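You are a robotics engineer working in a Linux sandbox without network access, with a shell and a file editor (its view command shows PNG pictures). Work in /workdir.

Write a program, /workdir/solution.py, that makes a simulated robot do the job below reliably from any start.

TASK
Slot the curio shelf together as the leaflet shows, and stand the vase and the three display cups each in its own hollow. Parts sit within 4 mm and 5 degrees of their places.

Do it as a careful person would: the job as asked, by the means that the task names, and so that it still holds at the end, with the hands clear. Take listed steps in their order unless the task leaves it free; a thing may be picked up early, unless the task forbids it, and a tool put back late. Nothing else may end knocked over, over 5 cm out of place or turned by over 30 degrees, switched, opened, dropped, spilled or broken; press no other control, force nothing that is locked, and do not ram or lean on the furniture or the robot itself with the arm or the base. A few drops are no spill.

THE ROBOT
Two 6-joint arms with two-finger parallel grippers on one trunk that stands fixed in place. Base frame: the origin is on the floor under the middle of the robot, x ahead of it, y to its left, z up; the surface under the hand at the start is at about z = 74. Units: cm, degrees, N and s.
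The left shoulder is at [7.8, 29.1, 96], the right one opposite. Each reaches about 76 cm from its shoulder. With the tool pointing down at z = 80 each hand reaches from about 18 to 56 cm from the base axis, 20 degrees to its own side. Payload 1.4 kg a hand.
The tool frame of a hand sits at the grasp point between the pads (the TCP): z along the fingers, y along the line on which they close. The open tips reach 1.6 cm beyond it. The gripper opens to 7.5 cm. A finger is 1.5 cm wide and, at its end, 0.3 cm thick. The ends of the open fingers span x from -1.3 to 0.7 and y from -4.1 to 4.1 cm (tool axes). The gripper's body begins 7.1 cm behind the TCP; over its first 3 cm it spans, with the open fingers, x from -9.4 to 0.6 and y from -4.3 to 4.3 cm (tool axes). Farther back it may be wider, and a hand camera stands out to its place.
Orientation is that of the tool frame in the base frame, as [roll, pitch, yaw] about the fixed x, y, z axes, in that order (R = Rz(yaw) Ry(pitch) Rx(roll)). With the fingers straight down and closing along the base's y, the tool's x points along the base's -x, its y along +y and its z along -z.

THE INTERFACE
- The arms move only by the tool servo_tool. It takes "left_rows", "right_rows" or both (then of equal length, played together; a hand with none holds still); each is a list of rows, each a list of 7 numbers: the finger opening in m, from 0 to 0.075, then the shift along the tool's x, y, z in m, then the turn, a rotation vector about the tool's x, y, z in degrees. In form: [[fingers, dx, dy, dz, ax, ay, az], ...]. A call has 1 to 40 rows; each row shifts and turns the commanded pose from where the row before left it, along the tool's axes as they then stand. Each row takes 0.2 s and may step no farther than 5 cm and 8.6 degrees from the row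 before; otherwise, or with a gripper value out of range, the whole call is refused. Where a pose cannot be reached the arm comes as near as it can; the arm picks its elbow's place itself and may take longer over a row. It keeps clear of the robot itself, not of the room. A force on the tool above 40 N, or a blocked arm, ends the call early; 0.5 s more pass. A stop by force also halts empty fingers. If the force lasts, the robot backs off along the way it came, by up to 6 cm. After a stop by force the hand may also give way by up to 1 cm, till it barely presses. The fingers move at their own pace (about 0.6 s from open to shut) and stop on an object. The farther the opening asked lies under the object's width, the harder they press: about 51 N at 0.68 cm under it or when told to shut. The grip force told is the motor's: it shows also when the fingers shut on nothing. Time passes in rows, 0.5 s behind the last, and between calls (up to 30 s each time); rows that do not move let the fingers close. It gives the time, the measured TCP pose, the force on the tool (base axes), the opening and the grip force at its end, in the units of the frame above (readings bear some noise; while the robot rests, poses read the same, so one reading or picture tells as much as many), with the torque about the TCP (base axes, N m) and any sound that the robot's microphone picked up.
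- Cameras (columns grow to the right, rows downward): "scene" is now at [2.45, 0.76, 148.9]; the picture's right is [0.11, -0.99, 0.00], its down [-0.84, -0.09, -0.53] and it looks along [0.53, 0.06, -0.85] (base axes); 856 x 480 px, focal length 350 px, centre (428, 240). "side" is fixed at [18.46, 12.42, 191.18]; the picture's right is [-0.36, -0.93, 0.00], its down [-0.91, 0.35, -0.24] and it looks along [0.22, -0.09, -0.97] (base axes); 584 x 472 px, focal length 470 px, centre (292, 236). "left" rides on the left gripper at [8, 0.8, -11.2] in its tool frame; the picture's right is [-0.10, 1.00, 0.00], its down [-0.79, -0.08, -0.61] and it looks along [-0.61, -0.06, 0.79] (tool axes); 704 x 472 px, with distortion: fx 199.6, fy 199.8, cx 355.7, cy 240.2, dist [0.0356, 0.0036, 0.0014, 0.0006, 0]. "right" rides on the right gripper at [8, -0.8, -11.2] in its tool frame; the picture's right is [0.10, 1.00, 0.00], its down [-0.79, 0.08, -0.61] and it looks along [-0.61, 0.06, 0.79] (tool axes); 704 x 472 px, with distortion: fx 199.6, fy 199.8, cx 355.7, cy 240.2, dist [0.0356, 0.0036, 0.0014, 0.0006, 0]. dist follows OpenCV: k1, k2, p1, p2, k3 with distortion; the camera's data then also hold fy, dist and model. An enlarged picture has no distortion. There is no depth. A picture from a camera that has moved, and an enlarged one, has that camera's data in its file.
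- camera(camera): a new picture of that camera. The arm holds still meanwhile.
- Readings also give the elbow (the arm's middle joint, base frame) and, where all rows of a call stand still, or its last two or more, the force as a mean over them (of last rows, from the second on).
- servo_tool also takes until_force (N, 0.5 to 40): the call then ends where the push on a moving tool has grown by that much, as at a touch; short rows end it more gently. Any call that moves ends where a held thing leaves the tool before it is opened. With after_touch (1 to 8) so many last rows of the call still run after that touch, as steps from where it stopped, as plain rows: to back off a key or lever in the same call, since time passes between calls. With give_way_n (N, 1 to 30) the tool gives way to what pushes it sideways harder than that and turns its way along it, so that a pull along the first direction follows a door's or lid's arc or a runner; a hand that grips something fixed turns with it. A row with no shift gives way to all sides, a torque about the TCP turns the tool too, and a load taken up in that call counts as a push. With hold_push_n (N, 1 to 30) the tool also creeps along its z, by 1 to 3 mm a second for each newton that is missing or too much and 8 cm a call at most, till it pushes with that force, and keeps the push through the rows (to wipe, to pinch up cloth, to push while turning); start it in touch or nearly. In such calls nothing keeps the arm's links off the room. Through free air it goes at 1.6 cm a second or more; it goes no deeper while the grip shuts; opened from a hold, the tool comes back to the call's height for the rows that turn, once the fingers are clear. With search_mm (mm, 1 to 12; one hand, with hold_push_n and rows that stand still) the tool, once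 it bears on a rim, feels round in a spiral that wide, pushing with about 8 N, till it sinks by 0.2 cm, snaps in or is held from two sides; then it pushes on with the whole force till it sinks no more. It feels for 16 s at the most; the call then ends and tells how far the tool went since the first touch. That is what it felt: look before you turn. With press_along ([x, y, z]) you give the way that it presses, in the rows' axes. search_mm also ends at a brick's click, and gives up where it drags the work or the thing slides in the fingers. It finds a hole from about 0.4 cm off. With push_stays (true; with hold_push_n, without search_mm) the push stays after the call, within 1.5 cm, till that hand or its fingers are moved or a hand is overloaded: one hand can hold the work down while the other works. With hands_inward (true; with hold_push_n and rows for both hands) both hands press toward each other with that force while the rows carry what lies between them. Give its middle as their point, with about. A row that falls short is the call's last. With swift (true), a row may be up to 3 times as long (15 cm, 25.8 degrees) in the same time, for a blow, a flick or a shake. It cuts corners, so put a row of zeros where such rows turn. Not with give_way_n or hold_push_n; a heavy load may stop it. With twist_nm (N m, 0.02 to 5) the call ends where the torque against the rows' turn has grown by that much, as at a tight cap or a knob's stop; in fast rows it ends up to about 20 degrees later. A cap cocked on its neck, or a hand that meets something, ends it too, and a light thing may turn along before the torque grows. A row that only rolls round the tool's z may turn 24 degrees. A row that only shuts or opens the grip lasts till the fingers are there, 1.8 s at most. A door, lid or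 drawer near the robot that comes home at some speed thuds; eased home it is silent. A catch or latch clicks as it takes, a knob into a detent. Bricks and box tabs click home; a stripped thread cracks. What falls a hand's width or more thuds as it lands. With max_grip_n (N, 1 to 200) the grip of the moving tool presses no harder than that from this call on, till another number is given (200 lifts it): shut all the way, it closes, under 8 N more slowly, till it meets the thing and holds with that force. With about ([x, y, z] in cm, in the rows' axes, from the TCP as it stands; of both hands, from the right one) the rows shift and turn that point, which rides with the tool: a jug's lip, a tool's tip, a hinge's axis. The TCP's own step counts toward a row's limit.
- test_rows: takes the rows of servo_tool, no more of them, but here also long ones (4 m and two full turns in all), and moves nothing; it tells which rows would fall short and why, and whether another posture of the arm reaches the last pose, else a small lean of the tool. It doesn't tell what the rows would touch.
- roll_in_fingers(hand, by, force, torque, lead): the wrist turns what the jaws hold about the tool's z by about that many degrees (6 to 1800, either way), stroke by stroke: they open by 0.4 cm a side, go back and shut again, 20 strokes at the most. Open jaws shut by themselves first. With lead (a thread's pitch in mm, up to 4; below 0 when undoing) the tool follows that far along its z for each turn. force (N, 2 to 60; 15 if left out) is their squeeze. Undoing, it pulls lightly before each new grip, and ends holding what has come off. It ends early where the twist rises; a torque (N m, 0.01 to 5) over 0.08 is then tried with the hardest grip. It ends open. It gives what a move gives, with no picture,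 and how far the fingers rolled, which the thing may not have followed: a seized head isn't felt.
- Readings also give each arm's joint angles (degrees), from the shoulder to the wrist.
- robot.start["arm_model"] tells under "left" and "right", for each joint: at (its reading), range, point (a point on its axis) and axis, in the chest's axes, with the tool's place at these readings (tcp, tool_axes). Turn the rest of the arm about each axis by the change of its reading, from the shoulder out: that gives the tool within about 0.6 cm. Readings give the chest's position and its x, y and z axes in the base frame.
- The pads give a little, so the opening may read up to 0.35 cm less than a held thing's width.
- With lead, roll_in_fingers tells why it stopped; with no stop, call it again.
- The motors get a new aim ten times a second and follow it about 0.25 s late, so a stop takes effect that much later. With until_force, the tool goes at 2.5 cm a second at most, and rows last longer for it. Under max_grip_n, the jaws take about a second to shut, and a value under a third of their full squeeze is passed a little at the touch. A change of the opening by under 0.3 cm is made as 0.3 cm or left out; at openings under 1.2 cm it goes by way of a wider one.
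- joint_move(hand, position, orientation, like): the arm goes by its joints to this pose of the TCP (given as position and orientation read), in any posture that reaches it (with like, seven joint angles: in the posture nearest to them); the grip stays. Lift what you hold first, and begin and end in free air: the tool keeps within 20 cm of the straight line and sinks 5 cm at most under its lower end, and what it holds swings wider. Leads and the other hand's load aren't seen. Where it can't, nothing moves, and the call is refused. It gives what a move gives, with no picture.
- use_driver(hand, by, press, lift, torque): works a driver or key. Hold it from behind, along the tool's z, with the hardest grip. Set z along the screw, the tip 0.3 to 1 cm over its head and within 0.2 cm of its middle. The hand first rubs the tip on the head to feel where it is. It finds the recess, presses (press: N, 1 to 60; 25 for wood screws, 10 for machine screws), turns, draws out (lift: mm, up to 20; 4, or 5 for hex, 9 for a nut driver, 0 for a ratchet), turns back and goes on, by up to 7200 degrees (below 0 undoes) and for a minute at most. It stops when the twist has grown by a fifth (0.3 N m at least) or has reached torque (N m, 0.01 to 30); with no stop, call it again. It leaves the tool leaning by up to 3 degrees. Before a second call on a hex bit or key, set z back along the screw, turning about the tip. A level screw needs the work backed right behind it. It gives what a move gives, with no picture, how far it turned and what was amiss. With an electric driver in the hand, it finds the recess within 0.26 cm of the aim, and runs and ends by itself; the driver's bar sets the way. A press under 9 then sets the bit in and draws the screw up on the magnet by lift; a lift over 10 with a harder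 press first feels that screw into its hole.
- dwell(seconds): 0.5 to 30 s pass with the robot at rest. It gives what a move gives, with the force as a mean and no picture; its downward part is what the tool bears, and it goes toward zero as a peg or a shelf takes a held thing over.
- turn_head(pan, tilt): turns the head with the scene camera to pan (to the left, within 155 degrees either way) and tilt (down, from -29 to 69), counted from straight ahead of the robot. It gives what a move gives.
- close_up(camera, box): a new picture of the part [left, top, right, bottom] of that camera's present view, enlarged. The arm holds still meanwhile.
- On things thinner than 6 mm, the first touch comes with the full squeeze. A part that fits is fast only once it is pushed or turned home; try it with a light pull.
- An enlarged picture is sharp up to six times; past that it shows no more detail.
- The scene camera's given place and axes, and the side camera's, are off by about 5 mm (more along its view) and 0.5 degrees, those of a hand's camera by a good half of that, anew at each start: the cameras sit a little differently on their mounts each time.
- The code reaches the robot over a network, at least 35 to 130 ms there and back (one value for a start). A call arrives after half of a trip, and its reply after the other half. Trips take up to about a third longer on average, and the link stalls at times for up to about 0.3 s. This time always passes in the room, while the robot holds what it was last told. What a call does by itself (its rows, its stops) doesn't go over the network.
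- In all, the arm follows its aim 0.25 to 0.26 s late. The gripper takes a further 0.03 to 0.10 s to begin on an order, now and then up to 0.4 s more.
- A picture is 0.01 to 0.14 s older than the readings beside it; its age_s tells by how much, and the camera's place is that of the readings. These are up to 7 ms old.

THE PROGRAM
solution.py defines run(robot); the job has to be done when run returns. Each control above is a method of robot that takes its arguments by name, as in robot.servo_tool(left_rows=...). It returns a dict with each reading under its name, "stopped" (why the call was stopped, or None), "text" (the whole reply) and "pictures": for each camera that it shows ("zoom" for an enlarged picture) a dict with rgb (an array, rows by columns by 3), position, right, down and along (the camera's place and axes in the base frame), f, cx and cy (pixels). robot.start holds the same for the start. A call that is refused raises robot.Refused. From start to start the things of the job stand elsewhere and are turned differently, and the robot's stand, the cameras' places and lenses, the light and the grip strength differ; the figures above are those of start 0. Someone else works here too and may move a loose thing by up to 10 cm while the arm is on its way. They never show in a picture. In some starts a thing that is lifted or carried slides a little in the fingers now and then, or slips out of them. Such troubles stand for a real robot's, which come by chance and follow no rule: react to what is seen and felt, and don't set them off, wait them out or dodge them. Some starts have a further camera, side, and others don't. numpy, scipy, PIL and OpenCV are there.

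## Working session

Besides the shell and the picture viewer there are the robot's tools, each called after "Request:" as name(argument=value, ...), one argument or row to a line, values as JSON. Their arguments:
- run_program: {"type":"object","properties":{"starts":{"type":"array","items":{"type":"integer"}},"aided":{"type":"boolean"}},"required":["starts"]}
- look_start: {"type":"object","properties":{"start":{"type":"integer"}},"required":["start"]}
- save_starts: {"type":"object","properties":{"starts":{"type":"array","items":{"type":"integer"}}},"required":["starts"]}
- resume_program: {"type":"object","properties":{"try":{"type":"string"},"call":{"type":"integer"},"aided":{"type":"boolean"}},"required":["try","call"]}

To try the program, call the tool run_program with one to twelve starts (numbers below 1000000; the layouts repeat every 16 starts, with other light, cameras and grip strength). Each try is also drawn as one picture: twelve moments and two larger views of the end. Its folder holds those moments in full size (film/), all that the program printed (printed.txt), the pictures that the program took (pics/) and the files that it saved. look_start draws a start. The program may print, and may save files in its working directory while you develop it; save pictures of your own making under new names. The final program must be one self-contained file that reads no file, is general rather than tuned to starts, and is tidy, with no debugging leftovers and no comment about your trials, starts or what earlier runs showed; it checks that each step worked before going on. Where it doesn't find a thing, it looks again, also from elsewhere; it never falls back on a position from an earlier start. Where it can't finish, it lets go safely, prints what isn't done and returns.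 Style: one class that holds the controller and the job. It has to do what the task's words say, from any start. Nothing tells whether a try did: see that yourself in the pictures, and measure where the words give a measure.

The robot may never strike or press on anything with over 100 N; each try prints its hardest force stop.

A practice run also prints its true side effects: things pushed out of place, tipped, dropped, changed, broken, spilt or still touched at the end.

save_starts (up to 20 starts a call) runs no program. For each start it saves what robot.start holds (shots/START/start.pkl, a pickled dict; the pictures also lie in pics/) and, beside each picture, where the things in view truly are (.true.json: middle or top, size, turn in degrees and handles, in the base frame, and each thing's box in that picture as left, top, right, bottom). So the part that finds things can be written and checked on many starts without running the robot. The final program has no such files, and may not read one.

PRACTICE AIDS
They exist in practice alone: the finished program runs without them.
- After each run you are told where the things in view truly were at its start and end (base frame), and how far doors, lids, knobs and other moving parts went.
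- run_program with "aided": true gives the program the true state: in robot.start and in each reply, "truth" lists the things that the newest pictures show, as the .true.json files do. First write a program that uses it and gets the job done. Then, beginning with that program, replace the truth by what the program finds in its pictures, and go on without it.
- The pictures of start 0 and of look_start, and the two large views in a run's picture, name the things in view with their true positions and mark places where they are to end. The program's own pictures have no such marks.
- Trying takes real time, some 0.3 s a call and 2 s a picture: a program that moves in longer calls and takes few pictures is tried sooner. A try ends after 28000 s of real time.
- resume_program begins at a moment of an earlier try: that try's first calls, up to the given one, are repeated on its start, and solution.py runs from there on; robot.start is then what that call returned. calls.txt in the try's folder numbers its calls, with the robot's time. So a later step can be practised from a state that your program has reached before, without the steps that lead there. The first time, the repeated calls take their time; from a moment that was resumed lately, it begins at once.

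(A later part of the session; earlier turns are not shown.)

```bash
cd /workdir && wc -l src/*.py && ls
```

```text
  170 src/a_geometry.py
  353 src/b_shapes.py
  134 src/c_vision.py
  370 src/e_world.py
  119 src/f_arms.py
  155 src/g_plan.py
  238 src/h_job.py
 1539 total
__pycache__
build.py
dbg.py
dev.py
dev_solution.py
devjob.py
ev.py
job.py
kin.py
lib0.py
mont.py
pics
plan_view.py
reach.py
rp.py
runs
seq.py
shots
sl.py
solution.py
src
src_v1
start0
sub.py
sweep.npy
t1.py
t10.py
t11.py
t12.py
t13.py
t14.py
t15.py
t16.py
t2.py
t3.py
t4.py
t5.py
t6.py
t7.py
t8.py
t9.py
tc.py
tk.py
tl.py
tl2.py
ts.py
v
vis.py
```

```bash
cd /workdir && cat src/a_geometry.py src/b_shapes.py
```

```text
"""Slots the curio shelf together and stands the vase and the cups in their hollows.

Lengths are in cm and joint angles in degrees. A pose is a 4 x 4 matrix; a twist is a
shift followed by a rotation vector in radians. Most helpers also take stacks of them.
"""
from itertools import pairwise, product
from types import SimpleNamespace

import cv2
import numpy as np
from numpy.linalg import inv, norm
from scipy.linalg import block_diag
from scipy.spatial import ConvexHull
from scipy.spatial.transform import Rotation

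# ---------------------------------------------------------------------------- geometry

X, Y, Z = np.eye(3)
SAME = np.eye(4)
DEGREE = np.pi / 180
TABLE = 74.0


def unit(v):
    return v / np.maximum(norm(v, axis=-1, keepdims=True), 1e-12)


def dot(a, b):
    return (a * b).sum(-1)


def twist(v):
    v = np.array(v, float)
    pose = np.tile(SAME, v.shape[:-1] + (1, 1))
    turns = Rotation.from_rotvec(v[..., 3:].reshape(-1, 3)).as_matrix()
    pose[..., :3, :3] = turns.reshape(v.shape[:-1] + (3, 3))
    pose[..., :3, 3] = v[..., :3]
    return pose


def untwist(pose):
    turns = Rotation.from_matrix(pose[..., :3, :3].reshape(-1, 3, 3)).as_rotvec()
    return np.concatenate([pose[..., :3, 3], turns.reshape(pose.shape[:-2] + (3,))], -1)


def nudged(pose, v):
    """The pose after a twist about its own origin, along the axes in which it is given."""
    moved = twist(v)
    moved[..., :3, :3] = moved[..., :3, :3] @ pose[..., :3, :3]
    moved[..., :3, 3] += pose[..., :3, 3]
    return moved


def offset(start, end):
    """The twist that nudges one pose to another."""
    step = end @ inv(start)
    step[..., :3, 3] = end[..., :3, 3] - start[..., :3, 3]
    return untwist(step)


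def shift(x=0.0, y=0.0, z=0.0):
    return twist(np.stack(np.broadcast_arrays(x, y, z, 0, 0, 0), -1))


def turn(axis, degrees):
    return twist(np.multiply.outer(np.radians(degrees), np.r_[0, 0, 0, axis]))


def frame(axes, origin):
    """The pose with these columns, made exactly orthogonal."""
    u, _, v = np.linalg.svd(axes)
    return np.vstack([np.c_[u @ v, origin], SAME[3]])


def rotate(pose, vectors):
    return vectors @ np.swapaxes(pose[..., :3, :3], -1, -2)


def carry(pose, points):
    return rotate(pose, points) + pose[..., None, :3, 3]


def heading(pose):
    return np.degrees(np.arctan2(pose[..., 1, 0], pose[..., 0, 0]))


def lean(pose):
    return np.degrees(np.arccos(np.clip(pose[..., 2, 2], -1, 1)))


def spread(shifts, degrees):
    """The covariance of a twist with these standard deviations."""
    return np.diag(np.r_[np.ones(3) * shifts, np.ones(3) * degrees * DEGREE] ** 2 + 1e-10)


# ---------------------------------------------------------------------------- the arms

SIDES = {"left": 1, "right": -1}
OTHER = {"left": "right", "right": "left"}
LOWEST = np.array([-148, -88, 2, -88, 2, -118.0])
HIGHEST = np.array([173, 118, 175, 88, 178, 118.0])
PARKED = np.array([0, -10, 75, 50, 90, 0.0])
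UPPER_ARM, FOREARM, ELBOW_BEND = 26.4, 25.22, 13.76
WRIST_LINK = 7.4
WRIST_TO_TOOL = np.array([4.32, 0, 16.68])
FRICTION = np.array([0.35, 0.9, 1.15, 0.75, 0.7, 0.7])
RUN_UP = np.array([1.0, 1.0, 2.0, 2.0, 2.0, 2.0])
HAND_CENTRE = np.array([-4, 0, -12.0])


def joint_axes(sign):
    return np.array([-sign * Z, Y, Y, Y, -sign * X, -sign * Z])


def arm_frames(sign, joints):
    """The frames behind the six joints, then the tool's, in the chest's frame."""
    links = [shift(6, 30 * sign), shift(2), shift(z=UPPER_ARM),
             turn(Y, -ELBOW_BEND) @ shift(z=FOREARM) @ turn(Y, ELBOW_BEND),
             shift(z=WRIST_LINK) @ turn(X, 90 * sign), SAME]
    frames = [SAME]
    for k, axis in enumerate(joint_axes(sign)):
        frames.append(frames[-1] @ links[k] @ turn(axis, joints[..., k]))
    return np.stack(frames[1:] + [frames[-1] @ shift(*WRIST_TO_TOOL)], -3)


def arm_joints(sign, tool):
    """The joint angles for a tool pose in the chest's frame, and the reach left over."""
    x, z = tool[..., :3, 0], tool[..., :3, 2]
    wrist = tool[..., :3, 3] - tool[..., :3, :3] @ WRIST_TO_TOOL - [6, 30 * sign, 0]
    outward = unit(wrist * [1, 1, 0])
    across = np.cross(Z, outward)
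    pitch = np.arctan2(dot(z, outward), z[..., 2]) % (2 * np.pi)
    link = np.sin(pitch)[..., None] * outward + np.cos(pitch)[..., None] * Z
    unrolled = np.cross(across, link)
    out = dot(wrist, outward) - 2 - WRIST_LINK * np.sin(pitch)
    up = wrist[..., 2] - WRIST_LINK * np.cos(pitch)
    span = np.hypot(out, up)
    bend = np.arccos(np.clip((span ** 2 - UPPER_ARM ** 2 - FOREARM ** 2)
                             / (2 * UPPER_ARM * FOREARM), -1, 1))
    shoulder = np.arctan2(out, up) - np.arctan2(FOREARM * np.sin(bend),
                                                UPPER_ARM + FOREARM * np.cos(bend))
    elbow = bend + ELBOW_BEND * DEGREE
    joints = [-sign * np.arctan2(outward[..., 1], outward[..., 0]), shoulder, elbow,
              pitch - shoulder - elbow, np.arccos(np.clip(-sign * dot(z, across), -1, 1)),
              -sign * np.arctan2(dot(np.cross(unrolled, x), z), dot(unrolled, x))]
    return np.degrees(np.stack(joints, -1)), UPPER_ARM + FOREARM - span


def jacobian(sign, frames, point):
    """The twist of a point on the hand for one degree of each joint, one row a joint."""
    axes = np.einsum("...kij,kj->...ki", frames[..., :6, :3, :3], joint_axes(sign))
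    levers = point[..., None, :] - frames[..., :6, :3, 3]
    return np.concatenate([np.cross(axes, levers), axes], -1) * DEGREE


def paced(sign, corners, speed):
    """Joint angles, one set a row, that ease along a line with these corners."""
    dense = np.vstack([np.linspace(a, b, 8, endpoint=False) for a, b in pairwise(corners)]
                      + [corners[-1]])
    tools = arm_frames(sign, dense)[:, -1]
    steps = offset(tools[:-1], tools[1:])
    effort = np.max([norm(steps[:, :3], axis=1), norm(steps[:, 3:], axis=1) / (1.9 * DEGREE),
                     np.abs(np.diff(dense, axis=0)).max(1) / 2.5], 0)
    effort = np.r_[0, np.cumsum(effort + 1e-9)]
    rows = np.arange(1, int(effort[-1] / speed) + 5)
    pace = np.minimum(np.minimum(rows / 2, rows[::-1] / 4), 1)
    return np.stack([np.interp(np.cumsum(pace) / pace.sum() * effort[-1], effort, angles)
                     for angles in dense.T], 1)


# ---------------------------------------------------------------------------- the kit

EDGE_STEP = 0.1
TENON = 1.4
THICKNESS = 1.2
ROUNDING = np.array([0.02, 0.05, 0.07])
HOLLOW_DEPTH = 0.3
HALF_TURN = turn(Z, 180)

# Mean and spread of redness, blueness and lightness, as logarithms against the table top.
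COLOURS = {
    "table": ((0, 0, 0), (0.05, 0.04, 0.45)),
    "dark wood": ((0.22, -0.13, -1.1), (0.1, 0.1, 0.4)),
    "red wood": ((0.47, -0.4, -0.8), (0.13, 0.16, 0.5)),
    "pale wood": ((0.04, -0.25, -0.15), (0.08, 0.12, 0.5)),
    "white": ((-0.03, 0.1, 0.2), (0.05, 0.05, 0.25)),
    "blue": ((-0.25, 0.55, -0.9), (0.2, 0.3, 0.7)),
    "yellow": ((0.22, -0.9, -0.65), (0.13, 0.35, 0.7)),
    "red": ((0.9, -0.4, -1.1), (0.3, 0.3, 0.7)),
}


def solid(corners):
    """A convex solid: its planes, and a ball around it."""
    corners = np.asarray(corners, float)
    centre = corners.mean(0)
    planes = np.unique(ConvexHull(corners).equations.round(5), axis=0)
    return planes, centre, norm(corners - centre, axis=1).max()


def block(low, high):
    return solid(list(product(*zip(low, high))))


def placed(pose, solids):
    back = inv(pose)
    return [(planes @ back, carry(pose, centre)[0], radius) for planes, centre, radius in solids]


def clearance(points, solids, enough=np.inf):
    """The distance of each point to the nearest solid, told up to `enough`."""
    flat = points.reshape(-1, 3)
    gap = np.full(len(flat), float(enough))
    for planes, centre, radius in solids:
        near = np.flatnonzero(dot(flat - centre, flat - centre) < (radius + enough) ** 2)
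        outside = (planes[:, :3] @ flat[near].T + planes[:, 3:]).max(0)
        gap[near] = np.minimum(gap[near], outside)
    return gap.reshape(points.shape[:-1])


def hidden(eye, points, solids):
    """Which of the points lie clearly behind a solid, seen from the eye."""
    rays = unit(points - eye)
    points = points - 0.3 * rays
    behind = np.zeros(len(points), bool)
    for planes, centre, radius in solids:
        tangent = np.sqrt(max(dot(centre - eye, centre - eye) - radius ** 2, 0)) or -np.inf
        near = np.flatnonzero(rays @ (centre - eye) > tangent)
        start = planes[:, :3] @ eye + planes[:, 3] + 0.03
        change = (points[near] - eye) @ planes[:, :3].T + 1e-9
        crossing = -start / change
        enters = np.where(change < 0, crossing, 0).max(1, initial=0)
        behind[near] |= enters < np.where(change > 0, crossing, 1).min(1, initial=1)
    return behind


def edge(start, end, faces, widths=(9, 9)):
    """Samples of an edge: point, direction, the two faces' normals and their widths."""
    start, end = np.array(start, float), np.array(end, float)
    way = unit(end - start)
    along = np.arange(0.15, norm(end - start) - 0.1, EDGE_STEP)[:, None]
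    return np.c_[start + along * way, np.tile(np.r_[way, *faces, *widths], (len(along), 1))]


def ring(centre, radius, normal):
    angle = np.arange(0, 2 * np.pi, EDGE_STEP / radius)[:, None]
    spokes = np.cos(angle) * Y + np.sin(angle) * np.cross(normal, Y)
    return np.c_[centre + radius * spokes, np.cross(normal, spokes),
                 np.tile(np.r_[normal, normal, 9, 9], (len(angle), 1))]


def border(corners, normal):
    return [edge(a, b, (normal, normal)) for a, b in zip(corners, np.roll(corners, 1, 0))]


def slab(size, colour, slots=(), hollow=None, feet=0):
    """A board or block, with slots at these places along it and a hollow (place, radius)."""
    half, axes, edges = np.array(size) / 2, np.eye(3), []
    body = half - feet / 2 * Z
    for k, s, t in product(range(3), (-1, 1), (-1, 1)):
        i, j = (k + 1) % 3, (k + 2) % 3
        middle, reach = half - body + body * (s * axes[i] + t * axes[j]), body * axes[k]
        edges.append(edge(middle - reach, middle + reach, (s * axes[i], t * axes[j]),
                          (size[j], size[i])))
    mouth = np.array([[-1, -1, 0], [1, -1, 0], [1, 1, 0], [-1, 1, 0]]) * [0.65, 1.65, 0]
    for x, side in product(slots, (1,) if feet else (1, -1)):
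        edges += border(mouth + [x, 0, side * half[2]], side * Z)
    if hollow:
        edges.append(ring(np.array([hollow[0], 0, half[2]]), hollow[1], Z))
    rim = [(x, y, 1) for x in np.linspace(-1, 1, 6) for y in (-1, 1)] + [(-1, 0, 1), (1, 0, 1)]
    return SimpleNamespace(
        half=half, colour=colour, edges=np.vstack(edges), solids=[block(-half, half)],
        inside=np.vstack([rim * (half - [0.7, 0.7, 0.3]), rim * half * [0.8, 0.65, 0.7]]),
        outside=rim * (half + [1.3, 1.3, -0.3]),
        cloud=np.vstack([rim * half, rim * half * [1, 1, -1]]))


def upright(body, holes):
    """A plate with rounded edges and a chamfered tenon at each end."""
    shoulder, edges, solids = body / 2, [], [block((-0.6, -2.9, -body / 2), (0.6, 2.9, body / 2))]
    neck, tip = shoulder + TENON - 0.3, shoulder + TENON
    face, side, end = np.array([0.6, 2.9, shoulder]) - ROUNDING
    for s in (-1, 1):
        edges += [ring(np.array([0.6 * s, 0, z]), 1.1, s * X) for z in holes]
        edges += [edge((face * s, side * t, -end), (face * s, side * t, end),
                       (s * X, t * Y), (5.8, 1.2)) for t in (-1, 1)]
    for s, up in product((-1, 1), (-1, 1)):
        z0, z1, z2 = up * end, up * neck, up * tip
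        bevel_x, bevel_y = unit(1.2 * s * X + up * Z), unit(1.2 * s * Y + up * Z)
        edges += [
            edge((-face, side * s, z0), (face, side * s, z0), (s * Y, up * Z), (body, 1.3)),
            edge((0.35 * s, -1.35, z2), (0.35 * s, 1.35, z2), (bevel_x, up * Z), (0.2, 0.2)),
            edge((-0.35, 1.35 * s, z2), (0.35, 1.35 * s, z2), (bevel_y, up * Z), (0.2, 0.2)),
            edge((0.6 * s, -1.6, z1), (0.6 * s, 1.6, z1), (bevel_x, s * X), (0.2, 0.2))]
        for t in (-1, 1):
            x, faces = face * t, (t * X, s * Y)
            edges += [edge((x, 1.6 * s, z0), (x, side * s, z0), (t * X, up * Z), (body, 1.2)),
                      edge((x, 1.6 * s, z0), (x, 1.6 * s, z1), faces, (3.2, 1.2))]
    corners = np.array(list(product((-1, 1), repeat=3)))
    solids.append(solid(np.vstack([corners * [0.6, 1.6, neck], corners * [0.35, 1.35, tip]])))
    rim = [(0, y, z) for z in np.linspace(-1, 1, 4) for y in (-1, 1)]
    half = np.array([0.6, 2.9, tip])
    return SimpleNamespace(
        half=half, colour="red wood", edges=np.vstack(edges), solids=solids,
        inside=np.vstack([rim * np.array([0, 2.2, shoulder - 0.6]), [Z * neck, -Z * neck]]),
        outside=rim * (half + 1.3),
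        cloud=np.vstack([corners * [0.6, 2.9, shoulder], corners * [0.4, 1.4, tip], rim * half * 0.6]))


def vessel(profile, colour, waist=None):
    """A round thing from its (radius, height) profile; convex above and below the waist."""
    profile = np.array(profile, float) - [0, np.max(profile, 0)[1] / 2]
    arc = np.r_[0, np.cumsum(norm(np.diff(profile, axis=0), axis=1))]
    fine = np.stack([np.interp(np.arange(0, arc[-1], 0.04), arc, p) for p in profile.T], 1)
    slope = unit(np.gradient(cv2.GaussianBlur(fine, (1, 7), 0, borderType=cv2.BORDER_REPLICATE),
                             axis=0))

    def spun(section, count):
        turns = turn(Z, np.linspace(0, 360, count + 1))
        return rotate(turns, np.insert(section, 1, 0, axis=1))

    pieces = [profile[1:-1]] if waist is None else [profile[1:waist + 1], profile[waist:-1]]
    radius, top = profile.max(0)
    return SimpleNamespace(
        half=np.array([radius, radius, top]), colour=colour, edges=None,
        surface=np.concatenate([spun(fine, 90), spun(slope[:, ::-1] * [1, -1], 90)], -1),
        solids=[solid(spun(np.r_[p[:-1:2], p[-1:]], 10).reshape(-1, 3)) for p in pieces],
        inside=spun(profile[2:-1:2] * [0.55, 0.9], 4)[1:].reshape(-1, 3),
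        outside=spun(np.array([[radius + 1.6, 0]]), 8)[1:].reshape(-1, 3),
        cloud=spun(profile[1:-1:2], 8)[1:].reshape(-1, 3))


def leaflet():
    """The folded card that stands behind the plinth."""
    half = np.array([21.1, 9.65, 13.05])
    face = np.array([[-1, -1, -1], [1, -1, -1], [1, 0.58, 1], [-1, 0.58, 1]]) * half
    rim = np.vstack([np.linspace(a, b, 6) for a, b in zip(face, np.roll(face, 1, 0))])
    middle = face.mean(0)
    return SimpleNamespace(
        half=half, colour="white", edges=np.vstack(border(face, unit(Z - 1.7 * Y))),
        solids=[solid(np.vstack([face, face[:2] * [1, -1, 1]]))], cloud=rim,
        inside=middle + (rim - middle) * 0.96, outside=middle + (rim - middle) * 1.06)


CUP = [(1.1, 0), (1.34, 0), (1.36, 0.21), (1.6, 0.32), (1.96, 0.61), (2.22, 1.04), (2.34, 1.6),
       (2.4, 2.3), (2.52, 2.62), (2.56, 2.78), (2.46, 2.88), (2.33, 2.92), (2.18, 2.85), (2.08, 2.63)]
VASE = [(1.3, 0), (1.65, 0), (1.75, 0.4), (2.07, 1.71), (2.41, 3.1), (2.48, 4.7), (2.2, 5.7),
        (1.05, 7.3), (1.02, 8.2), (1.03, 9.0), (1.33, 9.46), (1.26, 9.6), (1.0, 9.6)]
POSTS = [f"short upright {k}" for k in range(1, 6)]
UPRIGHTS = POSTS + ["tall upright"]
BOARDS = ["long board", "medium board", "short board"]
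VESSELS = ["blue cup", "yellow cup", "red cup", "vase"]
ONE_WAY = ["plinth", "long board", "medium board"]
SHAPES = {
    "leaflet": leaflet(),
    "plinth": slab((33, 11, 2.6), "dark wood", (-13.5, 0.5, 13.5), (7, 2), feet=0.6),
    "rack": slab((18, 17, 2), "pale wood"),
    "long board": slab((23, 5.8, 1.2), "red wood", (-9.5, -5.2, 4.8, 9.5), (-0.2, 1.75)),
    "medium board": slab((18, 5.8, 1.2), "red wood", (-7, 1, 7), (-3.3, 1.75)),
    "short board": slab((15, 5.8, 1.2), "red wood", (-5, 5), (0, 1.75)),
    "tall upright": upright(13.2, (-3.3, 3.3)),
    **dict.fromkeys(POSTS, upright(6, (0,))),
    **{f"{colour} cup": vessel(CUP, colour) for colour in ("blue", "yellow", "red")},
    "vase": vessel(VASE, "white", waist=7),
}

# The leaflet's steps: the part, where its underside's middle goes in the plinth's frame,
# and the steps on which it rests.
STEPS = [
    ("short upright", -13.5, -0.1, ()), ("short upright", 0.5, -0.1, ()),
    ("tall upright", 13.5, -0.1, ()),
    ("medium board", -6.5, 7.3, (0, 1)),
    ("blue cup", -9.8, 8.5 - HOLLOW_DEPTH, (3,)), ("vase", 7, 0.9, ()),
    ("short upright", -5.5, 7.1, (3,)),
    ("long board", 4, 14.5, (2, 6)),
    ("yellow cup", 3.8, 15.7 - HOLLOW_DEPTH, (7,)),
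    ("short upright", -1.2, 14.3, (7,)), ("short upright", 8.8, 14.3, (7,)),
    ("short board", 3.8, 21.7, (9, 10)),
    ("red cup", 3.8, 22.9 - HOLLOW_DEPTH, (11,)),
]


def parts_for(step):
    return POSTS if STEPS[step][0] == "short upright" else [STEPS[step][0]]


def seat(step):
    """The pose of a step's part in the plinth's frame."""
    return shift(STEPS[step][1], 0, STEPS[step][2] + SHAPES[parts_for(step)[0]].half[2])


def rack_seats(name):
    return shift(*np.transpose(list(product((-6, 0, 6), (-4.8, 4.8)))), 1 - TENON + SHAPES[name].half[2])


def feet(name):
    """The points of a part that have to meet their slots, tenons or hollow."""
    length, _, half = SHAPES[name].half
    aside = X * (length - 2) if name in BOARDS else Y * 1.6 * (name in UPRIGHTS)
    return np.array([aside, -aside]) - half * Z


def rests(name):
    """The ways in which a part can rest on the table: its pose there and the yaws to try."""
    half = SHAPES[name].half
    standing, lying = shift(z=half[2]), shift(z=half[0]) @ turn(Y, 90)
    if name == "leaflet":
        return [(standing, range(-124, -54, 2))]
    if name == "vase":
        return [(standing, [0]), (lying, range(0, 360, 15))]
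    if name in VESSELS:
        return [(standing, [0])]
    return [(lying if name in UPRIGHTS else standing, range(0, 180, 5))]


def safe_rests(name):
    """The poses in which a part can be set down on the table, the steadiest first."""
    rest = rests(name)[0][0]
    if name in VESSELS:
        return [rest]
    on_edge = shift(z=SHAPES[name].half[1]) @ turn(X, [90, -90])
    return [rest, rest @ (HALF_TURN if name in UPRIGHTS else turn(X, 180)), *on_edge]


# The hand in the tool's frame: one finger with its pad at y = 0, the body and the camera.
FINGERTIP = 1.6
FINGER = np.array([(-0.9, 0, 1.6), (0.7, 0, 1.6), (-0.9, 0.3, 1.6), (0.7, 0.3, 1.6),
                   (-10.2, 0, -5.6), (0.9, 0, -5.6), (-10.2, 2.3, -5.6), (0.9, 2.3, -5.6),
                   (-9.4, 0, -7.1), (0.6, 2.3, -7.1), (0.6, 0, -7.1), (-9.4, 2.3, -7.1)])
FINGER_SOLIDS = {side: [solid(FINGER * [1, side, 1])] for side in (-1, 1)}
HAND_SOLIDS = [block((-9.4, -4.3, -10.1), (1.0, 4.3, -5.8)),
               block((-7.6, -3.3, -19), (-1, 3.3, -10))]
CAMERA_SOLIDS = [block((7.3, -2, -13.8), (10.3, 2, -10.8)), block((-1, -1.3, -13.5), (8, 1.3, -11.5))]
LINK_SOLIDS = [block((-3.5, -3.5, -3), (3.5, 3.5, UPPER_ARM + 3))]
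CHEST_SOLIDS = [block((-15, -41, -10), (15.8, 41, -6.3))]


# Balls that fill the hand: their centres, the side to which each opens, and their radii.
FINGER_BALLS = [(-0.7, 1.45, 0.15), (0.5, 1.45, 0.15), (-2, 0, 0.35), (0.4, 0, 0.35),
                (-4, -2.3, 0.65), (-1.8, -2.3, 0.65), (0.2, -2.3, 0.65), (-6.6, -4, 0.9),
                (-0.1, -4, 0.9)] + [(x, -5.9, 1.15) for x in (-9, -6, -3, -0.3)]
BALL_CENTRES, BALL_SIDES, BALL_RADII = np.hsplit(np.array(
    [(x, side * r, z, side, r) for x, z, r in FINGER_BALLS for side in (-1, 1)]
    + [(x, y, -8.6, 0, 1.7) for x in (-7.8, -4.4, -1) for y in (-2.7, 0, 2.7)]
    + [(-4.3, 0, -13, 0, 3.5), (1, 0, -12.5, 0, 1.3), (4.5, 0, -12.5, 0, 1.3),
       (8.8, -0.7, -12.3, 0, 1.5), (8.8, 0.7, -12.3, 0, 1.5)]), [3, 4])
ARM_RADII = np.r_[BALL_RADII[:, 0], np.full(6, 4.2)]
ARM_MARGINS = np.r_[0.5 + 0.13 * norm(BALL_CENTRES - FINGERTIP * Z, axis=1), np.full(6, 3)]
WIDE_OPEN = 7.5


def hand_balls(opening):
    return BALL_CENTRES + np.multiply.outer(opening, BALL_SIDES * Y / 2)


def hand_solids(opening):
    return HAND_SOLIDS + [s for side, finger in FINGER_SOLIDS.items()
                          for s in placed(shift(y=side * opening / 2), finger)]


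def symmetries(name):
    """The turns that leave a part looking the same."""
    if name in VESSELS:
        return turn(Z, np.arange(0, 360, 20))
    if name in UPRIGHTS:
        return np.array([SAME, HALF_TURN, turn(X, 180), turn(Y, 180)])
    return np.array([SAME] if name in ONE_WAY else [SAME, HALF_TURN])


def grips(turns, points, yaws, tilts, beyond, width, opening, cost=0.0):
    """Grips from above on the part turned in these ways, with the fingertips reaching
    `beyond` each point. A positive tilt lowers the side of the hand that has the camera."""
    found = []
    for turned, point, yaw, tilt in product(turns, points, yaws, tilts):
        corner = 0 if beyond else 0.8 * abs(np.sin(tilt * DEGREE))
        pose = (turned @ shift(*(point + corner * Z)) @ turn(Z, yaw) @ turn(Y, 180 - tilt)
                @ shift(0.1 + 0.2 * beyond, 0, beyond - FINGERTIP))
        found.append(SimpleNamespace(pose=pose, width=width, opening=opening, cost=(
            cost + ((tilt - 12) / 50) ** 2 + (point[0] / 9) ** 2)))
    return found


def regripped(grip, pose):
    return SimpleNamespace(**{**vars(grip), "pose": pose})


def grips_for(name):
    """The tool poses, in the part's frame, in which a hand can hold it."""
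    length, _, top = SHAPES[name].half
    flat, round_about = range(-35, 41, 10), range(0, 360, 20)
    if name in BOARDS:
        wall = 1.85 if name == "short board" else 1.35
        return (grips([SAME], [(x, 0, -0.4) for x in (-4, -2, 0, 2, 4)], (0, 180), flat, 0,
                      5.8, WIDE_OPEN)
                + grips(turn(X, [90, -90]), [(x, 0, 1.6) for x in (-2.5, 0, 2.5)], (0, 180),
                        range(-30, 46, 15), 1.3, THICKNESS, 3.6)
                + grips([SAME, HALF_TURN], [(length - wall / 2, 0, -0.3)], (90, 270),
                        range(5, 46, 10), 0, wall, wall + 0.9, cost=2))
    if name in UPRIGHTS:
        turns = symmetries(name)
        return (grips(turns, [(0, 0, top - 2.3)], (90,), range(-30, 81, 10), 1.2, THICKNESS, 3.6)
                + grips(turns @ turn(Y, 90), [(x, 0, -0.4) for x in (2.6 - top, 0, top - 2.6)], (0,),
                        flat, 0, 5.8, WIDE_OPEN, cost=1))
    if name == "vase":
        return grips([SAME], [(0, 0, top - 0.3)], round_about, range(-20, 81, 10), 0.9, 2.6, 5)
    return grips([SAME], [(0, 0, top - 0.2)], round_about, range(-20, 79, 7), 1.2, 5.1, 7)


def clashes(givers, takers):
    """For each pair of grips on one part, the cost of the two hands' nearness."""
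    def gaps(holders, others):
        ways = np.array([g.pose for g in others])[:, None] @ shift(z=[0, -2.5, -5])
        balls = carry(ways, hand_balls([[g.opening] for g in others]))
        return np.array([(clearance(balls, placed(g.pose, hand_solids(g.opening) + CAMERA_SOLIDS), 6)
                          - BALL_RADII.T).min((1, 2)) for g in holders])

    gap = np.minimum(gaps(givers, takers), gaps(takers, givers).T)
    return np.where(gap > 0.9, 2 * np.maximum(1 - gap / 3, 0), np.inf)


GRIPS = {name: grips_for(name) for name in BOARDS + UPRIGHTS + VESSELS}
```

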